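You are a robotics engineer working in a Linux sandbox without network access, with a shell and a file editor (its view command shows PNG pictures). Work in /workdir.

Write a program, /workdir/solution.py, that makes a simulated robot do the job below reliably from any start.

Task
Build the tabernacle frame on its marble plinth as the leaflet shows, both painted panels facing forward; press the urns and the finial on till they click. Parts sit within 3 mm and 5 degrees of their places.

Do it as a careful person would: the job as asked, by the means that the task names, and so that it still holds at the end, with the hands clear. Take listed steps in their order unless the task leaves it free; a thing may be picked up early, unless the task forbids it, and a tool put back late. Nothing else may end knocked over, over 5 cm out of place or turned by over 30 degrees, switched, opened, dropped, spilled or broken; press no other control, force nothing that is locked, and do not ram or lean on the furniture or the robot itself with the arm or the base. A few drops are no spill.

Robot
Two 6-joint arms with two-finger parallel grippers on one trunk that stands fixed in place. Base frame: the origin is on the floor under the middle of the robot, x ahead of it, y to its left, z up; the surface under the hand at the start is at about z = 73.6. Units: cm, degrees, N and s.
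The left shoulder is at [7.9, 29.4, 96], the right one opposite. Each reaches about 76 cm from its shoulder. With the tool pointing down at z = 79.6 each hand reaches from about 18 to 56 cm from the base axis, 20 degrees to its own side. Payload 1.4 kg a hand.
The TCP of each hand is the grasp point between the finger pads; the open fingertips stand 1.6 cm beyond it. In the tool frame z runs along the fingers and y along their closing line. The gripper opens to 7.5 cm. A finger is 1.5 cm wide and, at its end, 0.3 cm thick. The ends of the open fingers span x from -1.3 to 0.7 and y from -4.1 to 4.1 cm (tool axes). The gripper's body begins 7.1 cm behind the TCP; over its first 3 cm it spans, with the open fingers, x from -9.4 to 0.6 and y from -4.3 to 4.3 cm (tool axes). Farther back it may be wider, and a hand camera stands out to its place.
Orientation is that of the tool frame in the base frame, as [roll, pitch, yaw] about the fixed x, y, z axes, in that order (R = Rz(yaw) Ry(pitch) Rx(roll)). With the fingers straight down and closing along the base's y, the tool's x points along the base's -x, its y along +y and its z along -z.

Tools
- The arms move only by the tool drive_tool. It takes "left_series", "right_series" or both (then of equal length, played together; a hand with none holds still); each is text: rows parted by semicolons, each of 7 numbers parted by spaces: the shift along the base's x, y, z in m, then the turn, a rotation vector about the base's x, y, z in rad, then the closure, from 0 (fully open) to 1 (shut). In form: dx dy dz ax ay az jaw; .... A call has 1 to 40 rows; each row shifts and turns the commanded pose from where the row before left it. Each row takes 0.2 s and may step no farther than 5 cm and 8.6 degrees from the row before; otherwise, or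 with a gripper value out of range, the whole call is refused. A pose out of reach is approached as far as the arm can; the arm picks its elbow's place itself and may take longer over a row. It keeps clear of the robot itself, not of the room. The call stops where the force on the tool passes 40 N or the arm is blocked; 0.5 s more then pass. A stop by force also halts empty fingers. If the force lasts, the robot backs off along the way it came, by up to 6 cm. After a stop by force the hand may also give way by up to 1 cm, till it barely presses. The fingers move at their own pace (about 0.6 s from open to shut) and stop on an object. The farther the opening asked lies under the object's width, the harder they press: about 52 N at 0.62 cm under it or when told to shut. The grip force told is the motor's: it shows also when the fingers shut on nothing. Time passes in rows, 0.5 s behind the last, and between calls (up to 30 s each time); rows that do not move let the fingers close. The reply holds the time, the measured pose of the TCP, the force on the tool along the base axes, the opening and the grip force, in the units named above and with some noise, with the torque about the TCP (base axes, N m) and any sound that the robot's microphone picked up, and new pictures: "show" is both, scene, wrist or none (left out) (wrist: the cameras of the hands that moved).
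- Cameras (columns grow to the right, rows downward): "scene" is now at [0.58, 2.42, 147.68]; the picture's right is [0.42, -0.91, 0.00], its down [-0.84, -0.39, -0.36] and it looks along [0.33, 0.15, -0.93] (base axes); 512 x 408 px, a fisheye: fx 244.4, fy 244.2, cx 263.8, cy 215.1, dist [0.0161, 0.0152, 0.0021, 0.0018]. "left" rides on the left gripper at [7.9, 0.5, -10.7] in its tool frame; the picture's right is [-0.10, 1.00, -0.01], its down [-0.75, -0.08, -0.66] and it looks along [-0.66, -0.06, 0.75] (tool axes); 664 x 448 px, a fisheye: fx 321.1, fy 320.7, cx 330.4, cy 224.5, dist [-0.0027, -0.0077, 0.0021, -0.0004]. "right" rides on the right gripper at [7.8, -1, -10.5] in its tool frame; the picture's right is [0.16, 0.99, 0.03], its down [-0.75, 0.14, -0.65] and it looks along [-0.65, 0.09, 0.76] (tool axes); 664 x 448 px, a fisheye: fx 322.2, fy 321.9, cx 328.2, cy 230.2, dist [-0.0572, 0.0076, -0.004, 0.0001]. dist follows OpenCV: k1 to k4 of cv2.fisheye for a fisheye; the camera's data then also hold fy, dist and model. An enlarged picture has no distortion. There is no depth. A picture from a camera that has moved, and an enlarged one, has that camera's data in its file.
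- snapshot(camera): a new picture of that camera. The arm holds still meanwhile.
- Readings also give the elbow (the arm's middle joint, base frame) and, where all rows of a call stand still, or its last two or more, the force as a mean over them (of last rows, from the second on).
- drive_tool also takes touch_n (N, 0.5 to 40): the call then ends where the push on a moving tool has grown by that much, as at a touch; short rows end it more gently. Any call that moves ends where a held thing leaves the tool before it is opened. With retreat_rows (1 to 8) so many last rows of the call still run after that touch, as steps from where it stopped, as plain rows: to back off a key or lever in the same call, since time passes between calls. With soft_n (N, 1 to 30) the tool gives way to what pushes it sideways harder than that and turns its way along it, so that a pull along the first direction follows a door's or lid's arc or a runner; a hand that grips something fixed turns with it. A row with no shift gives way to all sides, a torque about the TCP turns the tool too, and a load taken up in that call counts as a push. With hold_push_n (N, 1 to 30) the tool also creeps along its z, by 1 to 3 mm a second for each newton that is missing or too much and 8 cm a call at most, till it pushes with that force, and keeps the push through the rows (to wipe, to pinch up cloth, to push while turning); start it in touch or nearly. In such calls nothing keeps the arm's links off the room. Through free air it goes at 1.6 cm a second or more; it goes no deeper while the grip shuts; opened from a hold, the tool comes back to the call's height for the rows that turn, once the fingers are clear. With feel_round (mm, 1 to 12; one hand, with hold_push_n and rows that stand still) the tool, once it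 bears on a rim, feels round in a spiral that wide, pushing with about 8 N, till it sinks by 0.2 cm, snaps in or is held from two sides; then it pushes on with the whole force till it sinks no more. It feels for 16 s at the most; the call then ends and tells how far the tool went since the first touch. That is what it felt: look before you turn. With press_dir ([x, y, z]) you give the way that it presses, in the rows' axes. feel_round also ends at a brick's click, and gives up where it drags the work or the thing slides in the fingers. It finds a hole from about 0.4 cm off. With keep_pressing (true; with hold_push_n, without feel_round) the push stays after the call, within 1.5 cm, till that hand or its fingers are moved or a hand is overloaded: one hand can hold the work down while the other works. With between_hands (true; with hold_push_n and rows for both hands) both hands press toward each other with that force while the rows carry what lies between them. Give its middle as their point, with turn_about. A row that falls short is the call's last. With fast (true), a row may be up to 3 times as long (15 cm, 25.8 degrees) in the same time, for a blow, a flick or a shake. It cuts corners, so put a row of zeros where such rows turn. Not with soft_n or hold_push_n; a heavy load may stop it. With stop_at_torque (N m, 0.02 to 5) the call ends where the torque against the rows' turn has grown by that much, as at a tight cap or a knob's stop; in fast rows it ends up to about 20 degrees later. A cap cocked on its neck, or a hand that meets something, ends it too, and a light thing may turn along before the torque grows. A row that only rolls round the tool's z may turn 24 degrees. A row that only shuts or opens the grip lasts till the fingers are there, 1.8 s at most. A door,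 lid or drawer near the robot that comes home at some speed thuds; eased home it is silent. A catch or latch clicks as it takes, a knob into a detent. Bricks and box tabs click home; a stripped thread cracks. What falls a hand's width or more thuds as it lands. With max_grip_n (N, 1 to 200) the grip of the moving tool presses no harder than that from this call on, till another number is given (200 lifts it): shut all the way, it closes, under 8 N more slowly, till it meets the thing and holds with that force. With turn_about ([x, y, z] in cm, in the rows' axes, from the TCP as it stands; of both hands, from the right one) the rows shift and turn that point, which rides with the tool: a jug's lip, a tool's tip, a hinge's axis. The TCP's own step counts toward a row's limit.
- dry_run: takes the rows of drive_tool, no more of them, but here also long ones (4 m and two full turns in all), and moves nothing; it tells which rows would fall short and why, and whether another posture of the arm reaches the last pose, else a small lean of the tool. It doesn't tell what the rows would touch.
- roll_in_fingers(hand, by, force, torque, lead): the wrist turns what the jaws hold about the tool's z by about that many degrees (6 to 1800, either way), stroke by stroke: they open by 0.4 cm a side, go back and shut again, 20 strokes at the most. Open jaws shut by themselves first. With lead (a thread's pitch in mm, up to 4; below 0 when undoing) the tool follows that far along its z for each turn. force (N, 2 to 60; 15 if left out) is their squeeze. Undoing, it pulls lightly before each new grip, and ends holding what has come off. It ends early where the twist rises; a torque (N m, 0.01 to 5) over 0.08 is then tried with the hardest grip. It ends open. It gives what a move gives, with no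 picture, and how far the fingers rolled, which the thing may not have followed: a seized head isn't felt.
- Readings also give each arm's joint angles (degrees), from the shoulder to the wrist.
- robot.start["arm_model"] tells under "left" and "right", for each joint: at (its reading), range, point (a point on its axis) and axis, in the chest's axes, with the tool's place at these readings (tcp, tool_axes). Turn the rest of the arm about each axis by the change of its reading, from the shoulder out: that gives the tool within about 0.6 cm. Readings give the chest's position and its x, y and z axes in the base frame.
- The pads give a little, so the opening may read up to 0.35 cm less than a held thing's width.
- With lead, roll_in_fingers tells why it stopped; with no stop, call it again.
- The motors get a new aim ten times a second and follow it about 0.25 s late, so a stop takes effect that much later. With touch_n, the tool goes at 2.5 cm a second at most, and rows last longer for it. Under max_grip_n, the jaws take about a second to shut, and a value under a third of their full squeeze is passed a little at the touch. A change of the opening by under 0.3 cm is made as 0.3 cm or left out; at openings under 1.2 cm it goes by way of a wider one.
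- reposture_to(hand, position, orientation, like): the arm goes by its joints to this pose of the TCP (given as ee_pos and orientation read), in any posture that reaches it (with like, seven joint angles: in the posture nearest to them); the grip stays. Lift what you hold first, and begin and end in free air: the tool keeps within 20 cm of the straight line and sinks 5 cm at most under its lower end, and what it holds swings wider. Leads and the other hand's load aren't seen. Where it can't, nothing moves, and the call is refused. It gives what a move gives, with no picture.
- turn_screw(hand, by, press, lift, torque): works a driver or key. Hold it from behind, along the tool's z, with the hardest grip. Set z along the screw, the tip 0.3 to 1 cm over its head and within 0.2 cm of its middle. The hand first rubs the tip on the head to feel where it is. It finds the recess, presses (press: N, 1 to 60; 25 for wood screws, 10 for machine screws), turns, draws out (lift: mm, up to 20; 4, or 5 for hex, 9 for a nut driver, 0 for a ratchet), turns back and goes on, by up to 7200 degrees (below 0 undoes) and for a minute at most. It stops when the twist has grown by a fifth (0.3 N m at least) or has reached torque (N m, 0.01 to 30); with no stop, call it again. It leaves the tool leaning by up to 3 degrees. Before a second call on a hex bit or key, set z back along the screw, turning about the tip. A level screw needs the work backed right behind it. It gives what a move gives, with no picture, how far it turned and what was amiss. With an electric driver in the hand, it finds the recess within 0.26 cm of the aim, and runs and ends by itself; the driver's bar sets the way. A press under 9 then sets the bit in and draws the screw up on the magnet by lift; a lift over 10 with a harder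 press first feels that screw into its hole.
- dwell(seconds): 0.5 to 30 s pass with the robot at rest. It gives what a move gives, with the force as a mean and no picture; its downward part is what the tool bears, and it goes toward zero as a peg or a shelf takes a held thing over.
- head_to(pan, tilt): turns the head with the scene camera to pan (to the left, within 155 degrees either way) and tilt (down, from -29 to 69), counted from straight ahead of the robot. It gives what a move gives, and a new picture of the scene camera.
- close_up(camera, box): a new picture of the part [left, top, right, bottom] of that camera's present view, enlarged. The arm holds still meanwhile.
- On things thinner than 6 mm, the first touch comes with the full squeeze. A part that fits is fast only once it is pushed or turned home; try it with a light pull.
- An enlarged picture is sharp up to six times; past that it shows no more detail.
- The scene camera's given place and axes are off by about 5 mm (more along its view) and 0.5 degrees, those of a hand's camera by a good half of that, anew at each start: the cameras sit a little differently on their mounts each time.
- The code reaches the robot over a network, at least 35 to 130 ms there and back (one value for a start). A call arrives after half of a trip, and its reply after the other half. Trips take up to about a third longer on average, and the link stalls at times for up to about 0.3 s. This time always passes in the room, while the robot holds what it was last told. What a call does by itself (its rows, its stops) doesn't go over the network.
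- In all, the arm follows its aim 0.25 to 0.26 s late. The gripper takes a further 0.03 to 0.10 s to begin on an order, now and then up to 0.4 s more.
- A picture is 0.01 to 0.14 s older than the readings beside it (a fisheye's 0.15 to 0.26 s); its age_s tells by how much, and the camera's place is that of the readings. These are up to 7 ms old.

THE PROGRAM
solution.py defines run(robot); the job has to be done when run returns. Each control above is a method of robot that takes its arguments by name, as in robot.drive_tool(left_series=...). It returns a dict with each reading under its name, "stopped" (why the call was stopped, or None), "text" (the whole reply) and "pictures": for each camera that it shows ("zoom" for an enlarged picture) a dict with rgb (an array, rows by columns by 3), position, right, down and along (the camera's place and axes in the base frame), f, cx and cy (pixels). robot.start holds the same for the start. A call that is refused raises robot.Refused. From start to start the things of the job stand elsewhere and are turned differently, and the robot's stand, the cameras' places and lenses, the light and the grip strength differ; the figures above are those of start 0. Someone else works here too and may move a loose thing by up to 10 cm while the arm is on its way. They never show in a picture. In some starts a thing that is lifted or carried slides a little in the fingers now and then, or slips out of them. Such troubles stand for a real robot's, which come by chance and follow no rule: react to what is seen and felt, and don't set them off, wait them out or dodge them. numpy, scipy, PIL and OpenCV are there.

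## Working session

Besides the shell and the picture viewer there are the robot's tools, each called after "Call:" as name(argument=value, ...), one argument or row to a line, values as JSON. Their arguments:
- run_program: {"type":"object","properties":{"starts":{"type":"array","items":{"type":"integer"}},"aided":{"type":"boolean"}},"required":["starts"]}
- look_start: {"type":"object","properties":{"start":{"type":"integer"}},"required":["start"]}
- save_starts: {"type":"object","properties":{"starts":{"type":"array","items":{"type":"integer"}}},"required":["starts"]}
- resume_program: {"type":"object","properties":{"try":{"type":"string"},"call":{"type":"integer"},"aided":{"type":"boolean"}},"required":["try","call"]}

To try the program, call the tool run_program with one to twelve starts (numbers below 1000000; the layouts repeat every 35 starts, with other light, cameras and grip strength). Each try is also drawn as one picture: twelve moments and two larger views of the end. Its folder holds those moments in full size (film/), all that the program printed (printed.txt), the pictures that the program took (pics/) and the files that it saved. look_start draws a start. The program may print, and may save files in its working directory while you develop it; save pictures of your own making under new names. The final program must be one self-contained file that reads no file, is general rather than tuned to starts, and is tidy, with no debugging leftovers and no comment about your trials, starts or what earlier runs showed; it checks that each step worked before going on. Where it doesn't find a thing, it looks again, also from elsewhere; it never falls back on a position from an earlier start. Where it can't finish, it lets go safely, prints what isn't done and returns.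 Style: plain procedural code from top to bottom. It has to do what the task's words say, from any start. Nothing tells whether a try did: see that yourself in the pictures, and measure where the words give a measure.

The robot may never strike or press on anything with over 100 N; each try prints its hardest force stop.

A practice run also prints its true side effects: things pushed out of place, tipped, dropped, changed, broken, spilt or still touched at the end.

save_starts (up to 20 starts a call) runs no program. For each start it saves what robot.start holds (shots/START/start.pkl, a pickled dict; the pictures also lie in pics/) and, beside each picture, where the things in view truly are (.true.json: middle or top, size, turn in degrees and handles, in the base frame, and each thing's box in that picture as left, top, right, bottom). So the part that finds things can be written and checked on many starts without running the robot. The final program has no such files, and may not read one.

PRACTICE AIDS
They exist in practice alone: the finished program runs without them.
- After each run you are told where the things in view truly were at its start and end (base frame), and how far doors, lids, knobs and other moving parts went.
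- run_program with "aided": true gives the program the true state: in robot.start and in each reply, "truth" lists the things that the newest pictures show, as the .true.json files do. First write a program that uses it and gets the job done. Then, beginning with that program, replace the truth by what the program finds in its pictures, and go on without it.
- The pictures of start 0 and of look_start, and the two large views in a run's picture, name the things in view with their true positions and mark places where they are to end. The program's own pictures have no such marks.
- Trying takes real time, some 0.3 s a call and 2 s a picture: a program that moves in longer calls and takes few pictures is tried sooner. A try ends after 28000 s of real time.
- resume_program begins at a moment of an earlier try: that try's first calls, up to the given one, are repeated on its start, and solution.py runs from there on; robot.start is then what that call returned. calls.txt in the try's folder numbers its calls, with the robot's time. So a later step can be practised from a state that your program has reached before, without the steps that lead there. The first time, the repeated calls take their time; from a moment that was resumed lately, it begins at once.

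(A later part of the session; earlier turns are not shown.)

```bash
cd /workdir && cat src/80_plan.py src/82_stock.py
```

```text
# ---------------------------------------------------------------- choosing grips

# The leaflet's steps after the plinth: kind, place along the plinth, height of its foot,
# and how far it slides down onto its seat.
STEPS = [[('apron', 0, 1.4, 0.6)], [('pedestal', end * SPAN, 2, 1.2) for end in ENDS], [('sill', 0, 5, 2)],
         [('base', end * SPAN, 6.2, 0.8) for end in ENDS], [('column', end * SPAN, 7.8, 0.9) for end in ENDS],
         [('landscape', 0, 5.4, 0.8)], [('capital', end * SPAN, 17, 2.5) for end in ENDS], [('frieze', 0, 18.6, 0.9)],
         [('cornice', 0, 20.8, 1.9)], [('pediment', 0, 21.8, 0.8)],
         [('finial', 0, 25.4, 0.9)], [('urn', end * URN_SPAN, 21.8, 0.9) for end in ENDS]]

# A capital is let go this far up its peg, as the landscape leaves the fingers no room lower down.
SLIDE = {'capital': 1.1}

ONE_WAY, TWO_WAYS, FOUR_WAYS, ALL_ROUND = ([yaw * Z for yaw in range(0, 360, step)] for step in (360, 180, 90, 30))

# Where the fingers can pinch each kind: x, z, the height of the face below, the width,
# the turns of the closing line from y, and how much less that pinch is liked.
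PINCHES = {
    'plinth': [(SPAN, 2.6, 2, 1.25, FOUR_WAYS, 0)],
    'apron': [(x, 2.5, 0, 0.8, TWO_WAYS, abs(x) / 3) for x in (0, -3.8, 3.8)],
    'landscape': [(x, z, 0, 1, TWO_WAYS, abs(x) / 3) for x in (0, -3.8, 3.8) for z in (11.7, 8)],
    'sill': [(x, 0.6, 0, 5.2, TWO_WAYS if x else ONE_WAY, x / 2) for x in (0, 4, 8)],
    'cornice': [(x, 0.55, 0, 5.6, TWO_WAYS if x else ONE_WAY, x / 2) for x in (0, 4, 8)]
    + [(TENON_SPAN, 1.45, 1, 0.8, FOUR_WAYS, 10)],
    'frieze': [(x, 1.2, 0, 3.8, TWO_WAYS if x else ONE_WAY, x / 2) for x in (0, 3.5, 7)]
    + [(URN_SPAN, 3.1, 2.2, 0.8, ALL_ROUND, 20)],
    'pediment': [(0, 1.9, 0, 2.4, ONE_WAY, 0), (3, 1.3, 0, 2.4, TWO_WAYS, 1), (0, 4.05, 3.6, 0.8, ALL_ROUND[:6], 12)],
    'column': [(0, z, 0, 2.12 - 0.03 * z, ONE_WAY, abs(z - 6) / 4) for z in (8, 6, 3.5)],
    'pedestal': [(0, 1.9, 0, 3.8, ONE_WAY, 0), (0, 3.9, 3, 0.8, ALL_ROUND[:3], 5)],
    'capital': [(0, 1.2, 0, 3, ONE_WAY, 0)],
    'base': [(0, 0.6, 0, 3.04, ONE_WAY, 0), (0, 2.05, 1.6, 0.8, ONE_WAY, 8)],
    'urn': [(0, 2.2, 0, 2.38, ONE_WAY, 0), (0, 1.75, -9, 3.5, [90 * X, -90 * X], 8)],
    'finial': [(0, 1.4, 0, 2, ONE_WAY, 0), (0, 1.48, -9, 2.97, [90 * X, -90 * X], 8)],
}
PANELS, PRESSED = ('apron', 'landscape'), ('urn', 'finial')
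BACK_OFF, LIFT = 4.5, 3.5
HARDEST_PUSH = 30


def opening_for(width):
    return np.clip(width + 1.4, 2.8, FULL_OPENING)


def grips(kind, form, scale):
    """Tool poses in a part's frame, with their widths and costs."""
    found, part = [], {'shape': form, 'pose': np.eye(4)}
    for x, z, ledge, width, spins, cost in PINCHES[kind]:
        shallow = z - ledge < 1
        slopes = [0] if ledge < 0 else range(-50, 51, 10) if ledge else range(-180, 180, 10)
        for spin, slope, short in itertools.product(spins, slopes, [1.25] if shallow else [0, 0.7, 1.25]):
            tool = shift([x * scale, 0, z * scale]) @ turn(spin) @ turn(slope * Y) @ DOWN @ shift(-short * Z)
            finger = placed_balls(tool, FINGER)
            too_low = max(ledge * scale + 0.15 - (finger[:, 2] - finger[:, 3]).min(), 0) if abs(slope) <= 50 else 0
            if too_low < 0.45 and gaps(placed_balls(tool, PALM), [part], 1).min() > 0.3:
                found.append((shift(too_low * Z) @ tool, width * scale, cost + (short + too_low - 0.6 * shallow) ** 2))
    return [np.array(column) for column in zip(*found)]


def symmetries(kind):
    return hinge(0 * Z, 2, np.arange(0, 360, 360 / (FOLDS[kind] or 24)))


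def approaches(tools):
    """The poses that a tool passes just before and after it grips or lets go."""
    return np.stack([tools, shift(LIFT / 2 * Z) @ tools, shift(LIFT * Z) @ tools,
                     tools @ shift(-BACK_OFF / 2 * Z), tools @ shift(-BACK_OFF * Z)], -3)


def tool_costs(arm, tools, opening, things, floor):
    """How awkward these tool poses are for an arm to grip or let go in; infinite where it cannot."""
    costs = np.full(len(tools), np.inf)
    hand = hand_balls(arm, opening)
    above_floor = (tools[:, 2, :3] @ hand[:, :3].T + tools[:, 2, 3:] - 1.2 * hand[:, 3]).min(1) > floor
    usable = np.flatnonzero(above_floor & (tools[:, 2, 2] < 0.2) & (np.abs(tools[:, 2, 1]) < 0.6))
    usable = usable[joints_for(arm, tools[usable])[1] > 2]
    joints, room = joints_for(arm, approaches(tools[usable]))
    room = np.minimum(room, 2 * wrist_reach(arm, joints) - 13).min(1)
    usable, joints, room = usable[room > 2], joints[room > 2], room[room > 2]
    if len(usable):
        balls = arm_balls(arm, joints.reshape(-1, 6), opening)
        spare = arm_gaps(arm, balls, things, 1.8) - np.clip(0.25 * balls[:, 3:, 3], 0.1, 0.6)
        spare = spare.reshape(len(usable), -1).min(1)
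        sight = tools[usable, :3, :3] @ -arm['mount'][:3, 3]
        costs[usable] = (np.where(spare > 0, 2.5 * np.maximum(1.2 - spare, 0) ** 2, np.inf)
                         + np.maximum(15 - room, 0) / 5 + ((joints[:, 0, 4] - 90) / 50) ** 2 + angle(sight, -Z) / 90
                         + (angle(tools[usable, :3, 2], -Z) / 55) ** 2 + 6 * np.abs(tools[usable, 2, 1]))
    return costs


def grip_table(world, part, at, choices, ignored=(), leans=(0,)):
    """For each arm and each of the grips, its cost on a part in this pose, and the tool pose that has it."""
    tools, widths, _ = choices
    variants = [(at @ turned_round @ tools @ turn(lean * X), abs(lean) / 2)
                for lean in leans for turned_round in symmetries(part['kind'])]
    tools, extra = map(np.array, zip(*variants))
    mat = world['mat']
    floor = min(mat['pose'][2, 3], moved(at, part['shape']['corners'])[:, 2].min())
    things = obstacles(world, part, *ignored, world['table'], mat if floor > mat['pose'][2, 3] - 0.1 else None)
    costs = np.zeros((2, *tools.shape[:2])) + extra[:, None]
    for (side, arm), width in itertools.product(enumerate(world['arms']), set(widths.round(1))):
        some = widths.round(1) == width
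        found = tool_costs(arm, tools[:, some].reshape(-1, 4, 4), opening_for(width), things, floor)
        costs[side][:, some] += found.reshape(len(tools), -1)
    return costs.min(1), tools[costs.argmin(1), np.arange(len(widths))]


def free_places(world, part, count, rests, shunned=()):
    """Poses in which a part can lie on the mat with room around it; those between the arms come first."""
    form, mat = part['shape'], world['mat']
    spots = moved(mat['pose'], world['scale'] * np.mgrid[-46:47:2, -22:8:2, 0:1].reshape(3, -1).T)
    half = np.where(form['size'] == form['size'].max(), form['size'] / 2 - 1, 0)
    for rest in rests:
        folds = FOLDS[part['kind']] if abs(turn(rest)[2, 2]) > 0.99 else 1
        for yaw in np.arange(0, 360 / folds, 30) if folds else [0]:
            axes = (turn(yaw * Z) @ turn(rest))[:3, :3]
            balls = table((spots[:, None] + np.linspace(-half, half, 7) @ axes.T * [1, 1, 0]).reshape(-1, 3) + Z, 2)
            room = np.minimum(gaps(balls, without(blockers(world), part, mat), 6), -beyond_mat(world, balls[:, :3]).max(1))
            room = np.minimum(room, gaps(balls, shunned, 20) - 10).reshape(len(spots), -1).min(1)
            worth = np.where(room > 2, room - 0.4 * cdist(spots, [arm['foot'] for arm in world['arms']]).max(1), -np.inf)
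            for _ in range(count):
                if np.isfinite(worth.max()):
                    spot = spots[worth.argmax()]
                    worth[length(spots - spot) < 13] = -np.inf
                    yield settled(world, form, axes, spot)


def pick_table(world, part, ignored=()):
    """A thin panel can also be taken at a slant; it rights itself between the pads."""
    leans = (0, -12, 12, -24, 24) if part['kind'] in PANELS else (0,)
    return grip_table(world, part, part['pose'], world['grips'][part['kind']], ignored, leans)


def plan_move(world, part, goals):
    """The cheapest way to bring a part to one of the goals, by way of the mat if need be: its first carry."""
    choices = world['grips'][part['kind']]
    places = [part['pose'], *goals]
    tables = [pick_table(world, part)] + [grip_table(world, part, at, choices) for at in goals]
    if not goals or np.isinf(tables[0][0]).all() or all(np.isinf(costs).all() for costs, _ in tables[1:]):
        return None
    for count, rests, enough in ((0, [], 18), (2, [0 * X], 30), (5, RESTS[part['kind']], np.inf)):
        for at in free_places(world, part, count, rests):
            places.append(at)
            tables.append(grip_table(world, part, at, choices))
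        costs = np.array([costs + choices[2] / 2 + 3 for costs, _ in tables])
        carries = np.array([(row + costs).min((1, 2)) for row in costs])
        total, after, _ = dijkstra(np.where(np.isfinite(carries), carries, 0), indices=range(1, len(goals) + 1),
                                   return_predecessors=True, min_only=True)
        if total[0] < enough:
            both = costs[0] + costs[after[0]]
            side, grip = np.unravel_index(both.argmin(), both.shape)
            return {'part': part, 'cost': total[0], 'arm': world['arms'][side], 'width': choices[1][grip],
                    'tool': tables[0][1][side, grip], 'grip': choices[0][grip], 'final': after[0] <= len(goals),
                    'place': tables[after[0]][1][side, grip] @ inverse(choices[0][grip])}
    return None


def loose_parts(world, kind=None):
    return [part for part in world['parts'] if 'seat' not in part and kind in (None, part['kind'])]


def plan_clearing(world, part, depth=2):
    """A carry that takes away a neighbour that keeps the hands from a part."""
    near = [other for other in without(loose_parts(world), part)
            if length(middle_of(other) - middle_of(part)) < 12 + other['shape']['radius'] + part['shape']['radius']]
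    for group in itertools.chain(*(itertools.combinations(near, count) for count in (1, 2, 3))):
        if np.isfinite(pick_table(world, part, group)[0]).any():
            for other in group:
                places = list(free_places(world, other, 3, RESTS[other['kind']][:1], [part]))
                move = plan_move(world, other, places) or (depth > 1 and plan_clearing(world, other, depth - 1))
                if move:
                    return dict(move, final=False)
    return None


def plan_press(world, part):
    """The arm and the tool pose in which the joints bend least under a push on a seated part."""
    tools, widths, costs = world['grips'][part['kind']]
    tools = np.vstack(part['pose'] @ symmetries(part['kind'])[:, None] @ tools[(widths == widths[0]) & (costs < 1)])
    options = []
    for arm in world['arms']:
        joints = joints_for(arm, tools)[0]
        lead = HARDEST_PUSH * overdrive(arm, joints, part['pose'][:3, 3])
        beyond = np.maximum(joints + lead - arm['limits'][:, 1] + 2, 0).max(1)
        costs = tool_costs(arm, tools, opening_for(widths[0]), obstacles(world, part), 0)
        costs += np.abs(lead[:, 3:]).max(1) / 2 + beyond + world['chance'].uniform(0, 1, len(tools))
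        options.append((-costs.min(), arm, tools[costs.argmin()], widths[0]))
    if np.isinf(best(options)[0]):
        raise Setback('no hand can press the %s' % part['kind'])
    return best(options)[1:]

# ---------------------------------------------------------------- keeping track of the parts

CLOSE_FIT = (0.3, 0.2, 0.15, 0.1, 0.06, 0.04)


def frame_parts(world):
    return [part for part in world['parts'] if 'seat' in part]


def the_plinth(world):
    """The plinth, with its front taken to be the long side that is nearer to the robot."""
    for plinth in loose_parts(world, 'plinth'):
        plinth['seat'] = ('plinth', 0, 0, 0)
        if plinth['pose'][:3, 1] @ world['rearward'] < 0:
            plinth['pose'] = plinth['pose'] @ turn(180 * Z)
        world['rearward'] = plinth['pose'][:3, 1]
    return next(part for part in world['parts'] if part['kind'] == 'plinth')


def seat_pose(world, seat):
    return the_plinth(world)['pose'] @ shift(world['scale'] * (seat[1] * X + seat[2] * Z))


def see_frame(world, view, spreads=CLOSE_FIT[2:]):
    """Refit what is built so far as one; tells whether the view bears it out."""
    frame = frame_parts(world)
    free = freedom(frame, middle_of(the_plinth(world)), [spreads[0], spreads[0], 0.001], [0.01, 0.01, 4 * spreads[0]])
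    fit([view], frame, blockers(world), [free], spreads)
    matched, shown = agreement([view], frame, blockers(world))
    return matched > 0.5 or shown < 100


def still_there(world, view, part):
    """Refit a loose part; tells whether the view bears it out."""
    fit([view], [part], blockers(world), [resting_freedom(world, part)], CLOSE_FIT)
    return likeness(world, [view], part, without(blockers(world), part)) > 0.4


def forget_gone(world, view, parts):
    """Forget those of the parts that a view shows not to be there; tells whether there were any."""
    count = len(world['parts'])
    for part in sorted(parts, key=lambda part: length(middle_of(part) - eye_of(view))):
        matched, shown = agreement([view], [part], blockers(world))
        if shown > 25 and matched < 0.55 and not still_there(world, view, part):
            world['parts'] = without(world['parts'], part)
    return len(world['parts']) < count


def take_stock(world):
    """With the arms out of the way, forget the parts that are not where they were, and find them anew."""
    for arm in world['arms']:
        park(world, arm)
    view = survey(world, world['mat']['pose'][2, 3])
    frame = sorted(frame_parts(world), key=lambda part: part['seat'][2])
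    if frame and not see_frame(world, view, CLOSE_FIT):
        for reach, yaws in ((12, range(-90, 90, 4)), (2, range(-4, 5))):
            slide_into_line(view, frame, without(blockers(world), *frame), reach, yaws)
        see_frame(world, view, CLOSE_FIT)
    forget_gone(world, view, world['parts'])
    find_parts(world, view)
    search(world, view)


def search(world, view):
    """Look with the hands for missing parts, first where the scene camera cannot see."""
    spots = moved(world['mat']['pose'], world['scale'] * np.mgrid[-52:53:2, -26:17:2, 1:2].reshape(3, -1).T)
    spots = spots[gaps(table(spots, 0), world['parts'] + world['fixtures'], 2) > 1]
    wanted = np.ones(len(spots))
    wanted[visible(view, spots, blockers(world))] = 0.02
    for _ in range(6):
        if not missing_kinds(world):
            break
        together = cdist(spots, spots) < 7
        group = np.flatnonzero(together[(together @ wanted).argmax()])
        group = group[wanted[group] > wanted[group].max() / 2]

        def slant(joints, eyes):
            return angle(eyes - spots[group].mean(0), Z) / 20 + world['chance'].uniform(0, 1, len(eyes))

        options = [(*viewpoint(world, arm, spots[group], (24, 32), slant, 3), arm) for arm in world['arms']]
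        _, joints, arm = min(options, key=lambda option: option[0])
        wanted[group] *= 0.5
        if joints is not None:
            park(world, other_arm(world, arm))
            travel(world, arm, joints, 3)
            view = look(world, arm)
            find_parts(world, view)
            wanted[visible(view, spots, blockers(world))] *= 0.3


def painted_side(world, view, panel):
    """Above 0 where a view bears out which side of a panel is painted, below 0 where it shows the reverse."""
    maps, votes = paint_maps(world, view), 0
    for sense in (1, -1):
        trial = dict(panel, pose=panel['pose'] @ turn(90 * (1 - sense) * Z))
        points, paints = seen_skin(view, trial, blockers(world))
        pixels, paints = project(view, points[paints != GOLD]), paints[paints != GOLD]
        votes += sense * (painted(maps, pixels, paints) - sample(maps[GOLD], pixels)).sum()
    return votes


def check_face(world, panel):
    """Look at a panel's face to be sure which side is painted."""
    spot = moved(panel['pose'], 0.85 * panel['shape']['size'][2] * Z)
    points = spot + np.outer((-3, 0, 3), panel['pose'][:3, 0])

    def slant(joints, eyes):
        return world['chance'].uniform(0, 1, len(eyes)) + 8 * (1 - np.abs(unit(eyes - spot) @ panel['pose'][:3, 1]))

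    options = [(*viewpoint(world, arm, points, (22, 30), slant, 3, [panel]), arm) for arm in world['arms']]
    _, joints, arm = min(options, key=lambda option: option[0])
    if joints is not None:
        park(world, other_arm(world, arm))
        travel(world, arm, joints, 3)
        view = look(world, arm)
        votes = painted_side(world, view, panel)
        panel['pose'] = panel['pose'] @ turn(180 * (votes < 0) * Z)
        panel['faced'] = abs(votes) > 15 and still_there(world, view, panel)
    if not panel.get('faced'):
        raise Setback('the painted side of the %s is not clear' % panel['kind'])


def get_bearings(world):
    """Raise the arms, find the mat and the parts, and learn the arms' errors."""
    robot, arms = world['robot'], world['arms']
    for arm in arms:
        follow(world, arm, [arm['joints'], PARKED])
    picture = robot.head_to(pan=5, tilt=62)['pictures']['scene']
    world['scene'] = {'pose': camera_pose(picture), 'grey': np.zeros(2, np.float32)}
    world['overview'] = make_view(picture, world['scene'])
    view = survey(world, 74.5)
    if not find_mat(world, view, 74.5):
        raise Setback('the mat is not in sight')
    find_parts(world, view)
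    for arm in arms:
        locate_hand(world, arm, robot.start['pictures'][arm['name']])
        learn_arm(world, arm)
        park(world, arm)
    learn_scale(world)
    world['grips'] = {kind: grips(kind, world['shapes'][kind], world['scale']) for kind in PINCHES}
    search(world, view)
```

```bash
cd /workdir && cat src/85_skill.py src/90_run.py exp/dbg.py exp/e3.py tools/sum.py tools/build.py
```

```text
# ---------------------------------------------------------------- picking and placing

SHUT = 0.3


def see_held(world, arm, view, gain=0.04):
    """Find how the part sits in the fingers, and how well that fits; a new pose must fit better by the gain."""
    part, tool = arm['held'], tool_pose(arm)
    fingers = [{'shape': FINGER_SHAPES[side], 'pose': tool @ shift(side * (arm['width'] / 2 + 0.12) * Y)}
               for side in ENDS]
    views, things = [dict(view, balls=view['balls'][view['balls'][:, 3] > 1.55])], blockers(world) + fingers

    def refit(in_hand, handicap):
        part['pose'] = tool @ in_hand
        fit(views, [part], things, [freedom([part], tool[:3, 3], [0.15, 0.1, 0.15], [1, 3, 1], tool[:3, :3])], CLOSE_FIT)
        return agreement(views, [part], things)[0] - handicap, inverse(tool) @ part['pose']

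    tried = [(agreement(views, [part], things)[0], part['in_hand']), refit(part['in_hand'], gain)]
    if best(tried)[0] < 0.8:
        slides = itertools.product((-0.6, 0, 0.6), (-0.6, 0, 0.6, 1.2), (-12, 0, 12))
        tried += [refit(shift([x, 0, z]) @ turn(tilt * Y) @ part['in_hand'], gain + 0.08) for x, z, tilt in slides]
    matched, part['in_hand'] = best(tried)
    carry_along(arm)
    if arm['width'] < SHUT:
        raise Setback('the %s has slipped out' % part['kind'])
    return matched


def close_on(world, arm, part, grip, width):
    """Shut the fingers; the part centres and squares itself between the pads."""
    set_opening(world, arm, 0)
    if abs(arm['width'] + 0.15 - width) > 0.45:
        raise Setback('the fingers missed the %s' % part['kind'])
    in_hand = max(inverse(tool_pose(arm)) @ part['pose'] @ symmetries(part['kind']), key=lambda at: np.trace(at @ grip))
    askew = in_hand @ grip
    part['in_hand'] = shift(-askew[1, 3] * Y) @ turn(np.degrees(np.cross(askew[:3, 1], Y))) @ in_hand
    arm['held'] = part


def pick_up(world, move):
    """Take a part and lift it; tells whether things still lay as the move was planned for."""
    part, arm = move['part'], move['arm']
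    approach = inverse(part['pose']) @ move['tool']
    arm['opening'] = opening_for(move['width'])
    travel_to(world, arm, move['tool'] @ shift(-BACK_OFF * Z))
    view = look(world, arm)
    near = [other for other in loose_parts(world) if length(middle_of(other) - eye_of(view)) < 30]
    if not still_there(world, view, part):
        world['parts'] = without(world['parts'], part)
    if forget_gone(world, view, without(near, part)) or not among(part, world['parts']):
        find_parts(world, view)
        return False
    home_in(world, arm, part['pose'] @ approach, 0.12)
    close_on(world, arm, part, move['grip'], move['width'])
    glide(world, arm, shift(LIFT * Z) @ tool_pose(arm))
    see_held(world, arm, look(world, arm), -0.05)
    return True


def lower(world, arm, goal, depth):
    """Let the held part straight down, shaking it where it catches; gives the height at which it stays."""
    part = arm['held']
    height = (part['pose'] - goal)[2, 3]
    tool, lowest = shift(-height * Z) @ tool_pose(arm), 0 if part['kind'] in SLIDE else -0.4
    for _ in range(8):
        aim, before = max(min(height, depth) - 0.8, lowest), min(height, depth - 0.2)
        glide(world, arm, shift(aim * Z) @ tool, 0.4, touching=True)
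        log('    low %.2f'%aim, (part['pose'] - goal)[:3, 3], turn_between(goal, part['pose']).round(1), arm['force'].round())
        if max(aim + 0.35, 0.2) < (part['pose'] - goal)[2, 3] < depth - 0.15:
            swirl(world, arm, shift(aim * Z) @ tool, 0, touching=True)
            log('    wig     ', (part['pose'] - goal)[:3, 3], turn_between(goal, part['pose']).round(1), arm['force'].round())
        height = (part['pose'] - goal)[2, 3]
        if aim == lowest or height > before - 0.15:
            break
    return height


def let_go(world, arm):
    glide(world, arm, tool_pose(arm))
    arm['held'] = None
    set_opening(world, arm, opening_for(arm['width']))
    glide(world, arm, tool_pose(arm) @ shift(-BACK_OFF * Z))


def set_down(world, arm, place):
    """Put the held part on the mat."""
    part = arm['held']
    travel_to(world, arm, shift(LIFT * Z) @ place @ inverse(part['in_hand']))
    doubt = 0.6 if see_held(world, arm, look(world, arm)) > 0.55 else 3
    tool = place @ inverse(part['in_hand'])
    glide(world, arm, shift(doubt * Z) @ tool)
    for height in np.arange(doubt - 0.9, -1.5, -0.4):
        glide(world, arm, shift(height * Z) @ tool, 0.4, touching=True)
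        if (tool_pose(arm) - tool)[2, 3] > height + 0.25:
            break
    let_go(world, arm)
    part['pose'] = settled(world, part['shape'], place[:3, :3], middle_of(part))
    if not still_there(world, look(world, arm, [part]), part):
        raise Setback('the %s did not stay where it was put' % part['kind'])


def insert(world, arm, on_plinth, depth, lead_in):
    """Line the held part up over its seat and let it down; where it meets the rim, try a little aside."""
    part, plinth = arm['held'], the_plinth(world)

    def tool_for(offset):
        return shift(offset) @ plinth['pose'] @ on_plinth @ inverse(part['in_hand'])

    def see_both():
        view = look(world, arm)
        if see_held(world, arm, view) < 0.55:
            raise Setback('the %s has turned in the fingers' % part['kind'])
        if not see_frame(world, view):
            raise Setback('the frame is not where it was')

    travel_to(world, arm, tool_for(LIFT * Z + lead_in))
    see_both()
    glide(world, arm, tool_for((depth + 1.2) * Z + lead_in))
    sight = heading((part['pose'] - tool_pose(arm) @ arm['mount'])[:3, 3])
    for aside in [0 * X] + [0.22 * turn((sight + yaw) * Z)[:3, 0] for yaw in (0, 180, 60, 240, 300, 120)]:
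        hover = aside + (depth + 0.45) * Z
        for _ in range(4):
            swirl(world, arm, tool_for(hover), 0.8)
            see_both()
            goal = plinth['pose'] @ on_plinth
            miss = (part['pose'] - goal)[:3, 3] - hover
            log('    hov', aside, miss, turn_between(goal, part['pose']).round(1))
            if length(miss[:2]) + abs(turn_between(goal, part['pose'])[2]) * part['shape']['size'][0] / 200 < 0.1:
                break
        if lower(world, arm, goal, depth) < (0.4 if part['kind'] in PRESSED else 0.25) or part.get('clicked'):
            return
        glide(world, arm, tool_for(hover), 0.5, touching=True)
    raise Setback('the %s does not go onto its seat' % part['kind'])


def check_seat(world, view, part, home, seat):
    """See whether a part that was let go sits on its seat, is perched on it, or is gone."""
    others, tried = without(blockers(world), part), []
    rise, lean = seat[3] * world['scale'], np.degrees(min(seat[3] / part['shape']['size'][0], 0.25))
    for height, tilt in ((0, 0), (rise, 0), (rise / 2, lean), (rise / 2, -lean)):
        part['pose'] = shift(height * Z) @ home @ turn(tilt * Y)
        free = freedom([part], part['pose'][:3, 3], *((0.3, 6) if height else (0.1, 1)))
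        fit([view], [part], blockers(world), [free], CLOSE_FIT[0 if height else 2:])
        tried.append((likeness(world, [view], part, others) - 0.15 * (height > 0), part['pose']))
    score, part['pose'] = best(tried)
    log('   seen', np.array([t[0] for t in tried]), middle_of(part) - middle_of(dict(part, pose=home)), turn_between(home, part['pose']))
    shot(view, world['parts'], 'after')
    if score < 0.35:
        world['parts'] = without(world['parts'], part)
        raise Setback('the %s has fallen off' % part['kind'])
    if length(middle_of(part) - moved(home, part['shape']['middle'])) > 0.35 or angle(part['pose'][:3, 2], Z) > 5:
        raise Setback('the %s does not sit right' % part['kind'])
    part['pose'], part['seat'] = home, seat


def seat_part(world, arm, place, seat):
    part, plinth = arm['held'], the_plinth(world)
    on_plinth, slide = inverse(plinth['pose']) @ place, SLIDE.get(part['kind'], 0)
    clear_of_apron = 0.7 * np.sign(seat[1]) * plinth['pose'][:3, 0] * (part['kind'] == 'pedestal')
    try:
        insert(world, arm, on_plinth, seat[3] * world['scale'] - slide, clear_of_apron)
    except Setback as why:
        if arm['width'] > SHUT or length((part['pose'] - place)[:3, 3]) > LIFT + 1:
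            raise
        print('Over its seat:', why)
    let_go(world, arm)
    check_seat(world, look(world, arm, [part]), part, shift(-slide * Z) @ plinth['pose'] @ on_plinth, seat)


def press_home(world, part):
    """Grip a seated part and push it straight down, harder and harder till it clicks."""
    arm, tool, width = plan_press(world, part)
    grip, arm['opening'] = inverse(part['pose']) @ tool, opening_for(width)
    park(world, other_arm(world, arm))
    travel_to(world, arm, tool @ shift(-BACK_OFF * Z))
    if not see_frame(world, look(world, arm)):
        raise Setback('the frame is not where it was')
    home = part['pose']
    home_in(world, arm, home @ grip, 0.1)
    close_on(world, arm, part, grip, width)
    tool = tool_pose(arm)

    def push(newtons):
        joints = solve_joints(arm, readings_for(arm, [shift((tool_pose(arm) - tool)[2, 3] * Z) @ tool])[0])[0]
        lead = np.outer(newtons, overdrive(arm, joints, home[:3, 3]))
        drive(world, arm, link_poses(arm, joints + lead)[-1], touching=True)

    try:
        for force in range(6, HARDEST_PUSH + 1, 3):
            push([force - 2, force - 1, force, force, force])
            log('    press', force, (part['pose'] - home)[:3, 3], turn_between(tool, tool_pose(arm)).round(1), arm['force'].round(1))
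            if part.get('clicked'):
                break
        push(np.linspace(force, 1, 8))
    finally:
        arm['held'], part['pose'] = None, home
    let_go(world, arm)
    if not part.get('clicked'):
        raise Setback('the %s did not click' % part['kind'])


def put_away(world, arm):
    """Put the held part down wherever its present grip allows."""
    part, side = arm['held'], int(arm is world['arms'][1])
    grip = [inverse(part['in_hand'])[None], np.array([arm['width']]), None]
    for rest in RESTS[part['kind']]:
        tables = [grip_table(world, part, at, grip) for at in free_places(world, part, 5, [rest])]
        worth, tool = best([(-np.inf, None)] + [(-costs[side, 0], tools[side, 0]) for costs, tools in tables])
        if np.isfinite(worth):
            return set_down(world, arm, tool @ part['in_hand'])
    raise Setback('there is no room to put the %s down' % part['kind'])

# ---------------------------------------------------------------- the job

def open_seats(world):
    taken = [part['seat'] for part in frame_parts(world)]
    return [seat for step in STEPS for seat in step if seat not in taken]


def unpressed(world):
    return [part for part in frame_parts(world) if part['kind'] in PRESSED and not part.get('clicked')]


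def advance(world, seat):
    """Make one carry toward filling a seat."""
    kind = seat[0]
    parts = loose_parts(world, kind)
    if not parts or 'plinth' in missing_kinds(world):
        raise Setback('the %s is not in sight' % ('plinth' if parts else kind))
    if kind in PANELS and not parts[0].get('faced'):
        check_face(world, parts[0])
    goal = shift(SLIDE.get(kind, 0) * Z) @ seat_pose(world, seat)
    moves = list(filter(None, (plan_move(world, part, [goal]) for part in parts)))
    moves = moves or list(filter(None, (plan_clearing(world, part) for part in parts)))
    if not moves:
        raise Setback('no hand can bring the %s to its seat' % kind)
    move = min(moves, key=lambda move: move['cost'])
    park(world, other_arm(world, move['arm']))
    count = len(world['parts'])
    if not pick_up(world, move):
        if len(world['parts']) < count:
            raise Setback('a part is not where it was')
    elif move['final']:
        seat_part(world, move['arm'], move['place'], seat)
    else:
        set_down(world, move['arm'], move['place'])


def free_hands(world):
    """Put down what a hand still holds, and open and raise a hand that has shut on something else or on nothing."""
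    for arm in world['arms']:
        if arm['opening'] == 0:
            set_opening(world, arm, 0)
            if arm['held'] and arm['width'] > SHUT:
                glide(world, arm, shift(2 * Z) @ tool_pose(arm))
                put_away(world, arm)
            else:
                world['parts'] = without(world['parts'], arm['held'])
                let_go(world, arm)


def build(world):
    """Fill the seats in the leaflet's order; after a setback, see how things stand and go on from there."""
    setbacks, unsure = 0, False
    for _ in range(120):
        try:
            if unsure:
                free_hands(world)
                take_stock(world)
            if unpressed(world):
                press_home(world, unpressed(world)[0])
            elif open_seats(world):
                advance(world, open_seats(world)[0])
            else:
                return
            unsure = not open_seats(world) and not unpressed(world)
        except Setback as why:
            print('Setback:', why)
            setbacks, unsure = setbacks + 1, True
            if setbacks > 5:
                return
# ---- development hooks (not part of the final program)
import pickle,time,traceback
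np.set_printoptions(precision=2,suppress=True,linewidth=200)
LOG=open('log.txt','w');T0=time.time();DBG={'calls':0,'truth':None,'t':0,'world':None}
def log(*a): print('%4d %4.0fs'%(DBG['calls'],time.time()-T0),*a,file=LOG,flush=True)
class Spy:
    def __init__(s,r): s.r=r;s.start=r.start;s.Refused=r.Refused
    def __getattr__(s,n):
        f=getattr(s.r,n)
        def g(**k):
            o=f(**k);DBG['calls']+=1
            if o.get('truth'): DBG['truth']=o['truth']
            if n=='head_to': DBG['truth0']=o.get('truth');DBG['head']=o
            if n=='drive_tool':
                ex=[l for l in o['text'].split('\n') if l and not l.startswith(('t:','left_','right_','chest','head','left joints allow','right joints allow','truth','stops so far'))]
                if ex or o['stopped']: log('   !',o['stopped'],[e[:200] for e in ex])
            return o
        return g
def dump(world,name):
    w={k:v for k,v in world.items() if k not in('robot',)};w['overview']={k:v for k,v in w['overview'].items() if k not in('rgb','tones')}
    pickle.dump((w,DBG.get('truth0'),DBG['calls']),open(name+'.pkl','wb'))
_locate_hand=locate_hand
def locate_hand(world,arm,picture,ignored=()):
    DBG['world']=world
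    arm['trim']=np.eye(4);q=solve_joints(arm,camera_pose(picture)@inverse(arm['mount']))[0];E=true_links(arm,q)[-1]@true_mount(arm)
    v=_locate_hand(world,arm,picture,ignored)
    log('  look',arm['name'],q.round(),'m%.2f'%v['matched'],'d%.2f a%.2f'%(length(eye_of(v)-E[:3,3]),length(turn_between(E,v['camera']['pose']))))
    return v
_mosaic=mosaic
def mosaic(tiles,**k):
    if 'tiles' not in DBG: DBG['tiles']=1;pickle.dump((DBG['head'],tiles),open('survey.pkl','wb'))
    return _mosaic(tiles,**k)
def restore(robot,path):
    w,DBG['truth0'],DBG['calls']=pickle.load(open('/workdir/runs/'+path+'.pkl','rb'))
    w['robot']=Spy(robot);furnish(w);DBG['world']=w;DBG['tiles']=1
    for a in w['arms']: read_arm(a,robot.start);a['aim']=a['read']
    return w
def shot(view,things,name):
    im=np.ascontiguousarray(np.clip(view['rgb']-30,0,255).astype(np.uint8)[...,::-1])
    for t in things:
        p,_,w,_=seen_contour(view,t,blockers(DBG['world']))
        for u,k in zip(project(view,p),w): cv2.circle(im,tuple(np.round(u*8).astype(int)),4,(0,255,0) if k>.5 else (255,0,255),-1,cv2.LINE_AA,3)
    cv2.imwrite('o%04d_%s.jpg'%(DBG['calls'],name),im[::-1,::-1] if view['camera'] is not DBG['world']['scene'] else im)
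_see_held=see_held
def see_held(world,arm,view,*a):
    p=arm['held'];h=p['in_hand'];m=-1
    try: m=_see_held(world,arm,view,*a)
    finally: d=p['in_hand']@inverse(h);log('  held',p['kind'],'m%.2f'%m,d[:3,3],turn_between(np.eye(4),d),'w',arm['width']);shot(view,world['parts'],p['kind'])
    return m
def truth_of(kind):
    return [(t['centre'],t['yaw'],t['tilt'],t['foot_top_z']) for t in DBG['truth'] or [] if kind in t['name']]
_pick_up=pick_up
def pick_up(w,mv):
    log('==',mv['part']['kind'],'%.0f'%mv['cost'],mv['arm']['name'],mv['final'],'w%.1f tilt %.0f %.0f'%(mv['width'],angle(mv['tool'][:3,2],-Z),angle((mv['place']@mv['grip'])[:3,2],-Z)));return _pick_up(w,mv)
_advance=advance
def advance(w,seat):
    dump(w,'w%04d'%DBG['calls']);log('dump',seat[0]);return _advance(w,seat)
import builtins
def print(*a,**k):
    if 'file' not in k: log('>>',*a)
    else: builtins.print(*a,**k)
_find_parts=find_parts
def find_parts(w,view):
    n=len(w['parts']);m=missing_kinds(w);_find_parts(w,view)
    log('  find',m if len(m)<6 else len(m),[(p['kind'],round(float(p['score']),2),round(angle(p['pose'][:3,2],Z))) for p in w['parts'][n:]][-6:],'missing',missing_kinds(w));shot(view,w['parts'],'find')
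_press_home=press_home
def press_home(w,p):
    dump(w,'w%04d'%DBG['calls']);log('dump press',p['kind']);return _press_home(w,p)
RESUME=None
def run(robot):
    if RESUME: w=restore(robot,RESUME)
    else:
        w={'robot':Spy(robot),'arms':[make_arm(robot.start,n) for n in('left','right')],'parts':[],'rearward':X,'chance':np.random.default_rng(0)};DBG['world']=w
        get_bearings(w)
    build(w);log('open',open_seats(w))
    dump(w,'w%04d'%DBG['calls'])
import sys,re,glob
for d in sorted(sum([glob.glob('/workdir/runs/'+a+'*') for a in sys.argv[1:]],[])):
    out=d.split('/')[-1]+':';asides=[];last=''
    for l in open(d+'/log.txt'):
        last=l;t=l[11:].strip();n=l[:4].strip()
        if t.startswith('=='):
            f=t.split();out+=' %s%s/%s%s'%('' if f[4]=='True' else '+',f[1][:5],f[3][0],'p' if float(f[5][1:])<.81 and f[1]!='apron' else '');asides=[]
        elif t.startswith('hov'):
            a=t.split(']')[0]
            if a not in asides:
                if asides: out+='*'
                asides.append(a)
        elif t.startswith('wig'): out+='~'
        elif t.startswith('>>'): out+='\n   [%s %s]'%(n,t[3:110])
        elif t.startswith('!'):
            m=re.search(r'heard: ([^\']*)',t);out+=' <%s %s>'%(n,m.group(1) if m else t[2:60]) if not t.startswith('! stopped') else ''
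        elif t.startswith('press'): out=re.sub(r' P\d+( <[^>]*>)?$',r'\1',out)+' P'+t.split()[1]
        elif t.startswith('find'): out+=' {%s miss %s}'%(n,t.split('missing')[1].strip(" []").replace("'",''))
        elif t.startswith('held'):
            v=[float(x) for x in re.findall(r'-?\d+\.\d*',t)]
            if max(map(abs,v[1:4]))>.25 or v[0]<.7: out+='(%s m%.2f s%.1f)'%(n,v[0],max(map(abs,v[1:4])))
    print(out,'\n  END',last[:100].strip())
import glob,sys
def source(extra=(),upto='99'):
    s='\n'.join(open(f).read().rstrip('\n')+'\n' for f in sorted(glob.glob('/workdir/src/*.py')) if f.split('/')[-1][:2]<=upto)
    for e in extra: s+='\n\n'+open(e).read()
    return s
if __name__=='__main__':
    open('/workdir/solution.py','w').write(source(sys.argv[1:]))
    open('/workdir/tools/sol.py','w').write(source())
```

```bash
cd /workdir && python tools/sum.py 025; sed -n 1,70p runs/025_start3/log.txt | cut -c1-200
```

```text
025_start0: {12 miss } apron/l~ pedes/l pedes/rp~ sill/l* base/l base/r colum/l colum/r*** +lands/r lands/l** capit/l capit/r(365 m0.96 s0.7)
   [368 Setback: the right arm cannot reach that far]
   [369 Setback: the right arm cannot reach that far]
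   [370 Setback: the right arm cannot reach that far]
   [371 Setback: the right arm cannot reach that far]
   [372 Setback: the right arm cannot reach that far]
   [373 Setback: the right arm cannot reach that far] 
  END 373  695s open [('capital', 7.5, 17, 2.5), ('frieze', 0, 18.6, 0.9), ('cornice', 0, 20.8, 1.9), ('p
025_start3: {12 miss } +apron/l
   [54 Setback: the left arm was stopped in row 5 (left hand): the force on the tool passed its limit at 40 N (the]
   [57 Setback: the left arm was stopped in row 11 (left hand): the force on the tool passed its limit at 40 N (th] {77 miss } apron/l*** pedes/l pedes/r~ sill/l***~~~ base/r~ base/r** colum/r {285 miss column}
   [285 Setback: a part is not where it was] {295 miss } colum/r(304 m0.74 s0.8)** colum/r {329 miss } colum/r lands/r(370 m0.79 s0.6) 
  END 370  707s     hov [0. 0. 0.] [-0.96 -2.53  0.73] [-11.4   4.6   0.2]
025_start5: {12 miss } apron/l pedes/l pedes/l sill/l*** base/l base/l colum/l** colum/r** lands/l capit/l capit/l friez/l corni/l pedim/lp(372 m0.99 s0.3) finia/r~ <419 snap> P15 urn/l
   [431 Setback: no clear way for the left arm] {452 miss } urn/l <484 snap> P9 +urn/r urn/l <540 snap> P15 {554 miss } 
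  END 554 1138s open []
  12   32s   find 13 [('pedestal', 0.77, 0), ('landscape', 0.92, 0), ('frieze', 0.85, 0), ('urn', 0.71, 86), ('base', 0.67, 0), ('base', 0.64, 0)] missing []
  12   32s   look left [-19.   6. 101.  73.  91. -19.] m0.82 d0.85 a2.00
  14   42s   look left [-23.  17.  97.  63.  62.  73.] m0.93 d0.72 a0.35
  16   46s   look left [14. 30. 79. 57. 54. -3.] m0.85 d0.49 a1.34
  18   50s   look left [   6.   20.  128.   -7.   36. -104.] m0.83 d0.13 a0.39
  20   53s   look left [ 56.  47.  98. -25.  91. -95.] m0.91 d0.15 a0.88
  23   59s   look left [ 69.  29.  79.  56. 124. 106.] m0.89 d0.21 a0.46
  25   63s   look left [ 34. -40. 153.  22.  96. 108.] m0.87 d0.32 a0.35
  26   67s   look right [-1.  8. 98. 74. 90. -2.] m0.81 d1.04 a6.89
  28   70s   look right [ 17.  22.  93.  51. 118.  59.] m0.88 d0.32 a1.33
  30   75s   look right [ 15.  14. 106.  28.  48. -83.] m0.82 d0.39 a1.39
  32   78s   look right [53. 47. 35. 64. 90. 17.] m0.86 d0.19 a0.64
  34   82s   look right [  63.   30.  118.  -32.   97. -101.] m0.89 d0.24 a0.23
  37   88s   look right [ -9. -12. 161. -16.  82.  85.] m0.90 d0.07 a0.09
  39   92s   look right [ 56.  16. 141. -40.  91.  96.] m0.86 d0.14 a0.17
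  40   95s dump apron
  42   99s   look right [ 40.  36. 115. -33. 124.  50.] m0.91 d0.05 a0.13
  43  102s == apron 25 left False w0.8 tilt 41 40
  45  105s   look left [ 20.  62.  53.  33.  60. -52.] m0.87 d0.21 a0.35
  53  114s   look left [ 23.  75.  36.  39.  60. -54.] m0.87 d0.20 a0.33
  53  114s   held apron m1.02 [-0.03  0.15 -0.03] [1.5  1.38 1.48] w 0.78
  54  118s    ! stopped in row 5 (left hand): the force on the tool passed its limit at 40 N (the readings are from after the stop); the commanded pose is now the measured one ['stopped in row 5 (left
  54  118s >> Setback: the left arm was stopped in row 5 (left hand): the force on the tool passed its limit at 40 N (the readings are from after the stop); the commanded pose is now the measured one
  57  134s    ! stopped in row 11 (left hand): the force on the tool passed its limit at 40 N (the readings are from after the stop); the commanded pose is now the measured one ['stopped in row 11 (le
  57  134s >> Setback: the left arm was stopped in row 11 (left hand): the force on the tool passed its limit at 40 N (the readings are from after the stop); the commanded pose is now the measured one
  61  150s   look left [ 21.  35. 103.  -0.  88.  -0.] m0.35 d0.00 a0.00
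  61  150s   held apron m0.95 [ 0.03 -0.16 -0.03] [-1.05 -1.16 -1.66] w 0.68
  67  157s   look left [ 19.  32. 114.  -6.  83.  -6.] m0.27 d0.00 a0.00
  77  176s   find 9 [('urn', 0.85, 86), ('pedestal', 0.84, 1), ('pedestal', 0.79, 1), ('frieze', 0.89, 0), ('base', 0.72, 0), ('base', 0.64, 0)] missing []
  77  176s dump apron
  77  176s == apron 10 left True w0.8 tilt 0 0
  79  183s   look left [21. 59. 50. 70. 89. -6.] m0.73 d0.05 a0.35
  87  191s   look left [21. 62. 50. 69. 89. -7.] m0.72 d0.12 a0.34
  87  191s   held apron m1.04 [-0.    0.07  0.01] [-0.06 -0.66 -0.22] w 0.68
  89  197s   look left [ 38.  66.  34.  79.  89. 109.] m0.83 d0.22 a0.73
  89  197s   held apron m0.98 [ 0. -0.  0.] [ 0.  0. -0.] w 0.68
  92  203s   look left [ 38.  67.  41.  72.  87. 109.] m0.83 d0.16 a0.58
  92  203s   held apron m0.97 [ 0. -0.  0.] [ 0.  0. -0.] w 0.68
  92  203s     hov [0. 0. 0.] [-0.32 -0.32 -0.27] [ 0.3  0.5 -0.3]
  94  207s   look left [ 37.  66.  42.  72.  87. 109.] m0.84 d0.11 a0.45
  94  207s   held apron m0.98 [ 0. -0.  0.] [ 0.  0. -0.] w 0.68
  94  207s     hov [0. 0. 0.] [0.13 0.17 0.02] [-0.   0.2  0.4]
  96  211s   look left [ 38.  66.  42.  71.  88. 109.] m0.85 d0.15 a0.35
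  96  211s   held apron m0.98 [ 0. -0.  0.] [ 0.  0. -0.] w 0.68
  96  211s     hov [0. 0. 0.] [ 0.04 -0.22  0.17] [-0.3 -0.3 -0.4]
  98  215s   look left [ 37.  66.  43.  71.  88. 109.] m0.85 d0.08 a0.33
  98  215s   held apron m0.98 [ 0. -0.  0.] [ 0.  0. -0.] w 0.68
  98  215s     hov [0. 0. 0.] [-0.    0.12  0.08] [ 0.2 -0.   0. ]
  99  217s     low -0.22 [0.21 0.01 0.57] [-0.1 -0.4  0.1] [ 4. -3.  4.]
 102  222s   look left [ 37.  66.  42.  72.  88. 109.] m0.85 d0.15 a0.19
 102  222s   held apron m0.98 [ 0. -0.  0.] [ 0.  0. -0.] w 0.68
 102  223s     hov [0.08 0.21 0.  ] [ 0.09 -0.08  0.  ] [ 0.1 -0.  -0. ]
 104  226s   look left [ 37.  66.  42.  71.  88. 109.] m0.85 d0.08 a0.19
 104  226s   held apron m0.99 [ 0. -0.  0.] [ 0.  0. -0.] w 0.68
 104  226s     hov [0.08 0.21 0.  ] [0.15 0.02 0.06] [ 0.  -0.2  0.1]
 106  230s   look left [ 37.  66.  43.  71.  88. 109.] m0.84 d0.06 a0.14
 106  230s   held apron m0.99 [ 0. -0.  0.] [ 0.  0. -0.] w 0.68
 106  230s     hov [0.08 0.21 0.  ] [ 0.08 -0.03  0.12] [-0.2 -0.1 -0.2]
 107  233s     low -0.22 [0.19 0.13 0.58] [-0.5 -0.4 -0.2] [ 2. -1.  3.]
 110  238s   look left [ 38.  66.  43.  71.  88. 109.] m0.84 d0.09 a0.16
 110  238s   held apron m0.94 [ 0. -0.  0.] [ 0.  0. -0.] w 0.68
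 110  238s     hov [-0.08 -0.21  0.  ] [-0.16 -0.02 -0.04] [ 0.1  0.1 -0.2]
 112  242s   look left [ 38.  67.  42.  71.  88. 109.] m0.83 d0.10 a0.16
 112  242s   held apron m0.96 [ 0. -0.  0.] [ 0.  0. -0.] w 0.68
 112  242s     hov [-0.08 -0.21  0.  ] [-0.    0.02 -0.19] [0.1 0.1 0.1]
 113  244s     low -0.22 [ 0.05 -0.32  0.55] [-0.1 -0.2  0.1] [ 1. -1.  3.]
 116  249s   look left [ 37.  65.  44.  70.  88. 109.] m0.85 d0.07 a0.17
 116  249s   held apron m0.97 [ 0. -0.  0.] [ 0.  0. -0.] w 0.68
 116  249s     hov [-0.14  0.17  0.  ] [0.11 0.02 0.09] [0.  0.  0.1]
 118  253s   look left [ 37.  65.  44.  70.  88. 109.] m0.86 d0.04 a0.22
```

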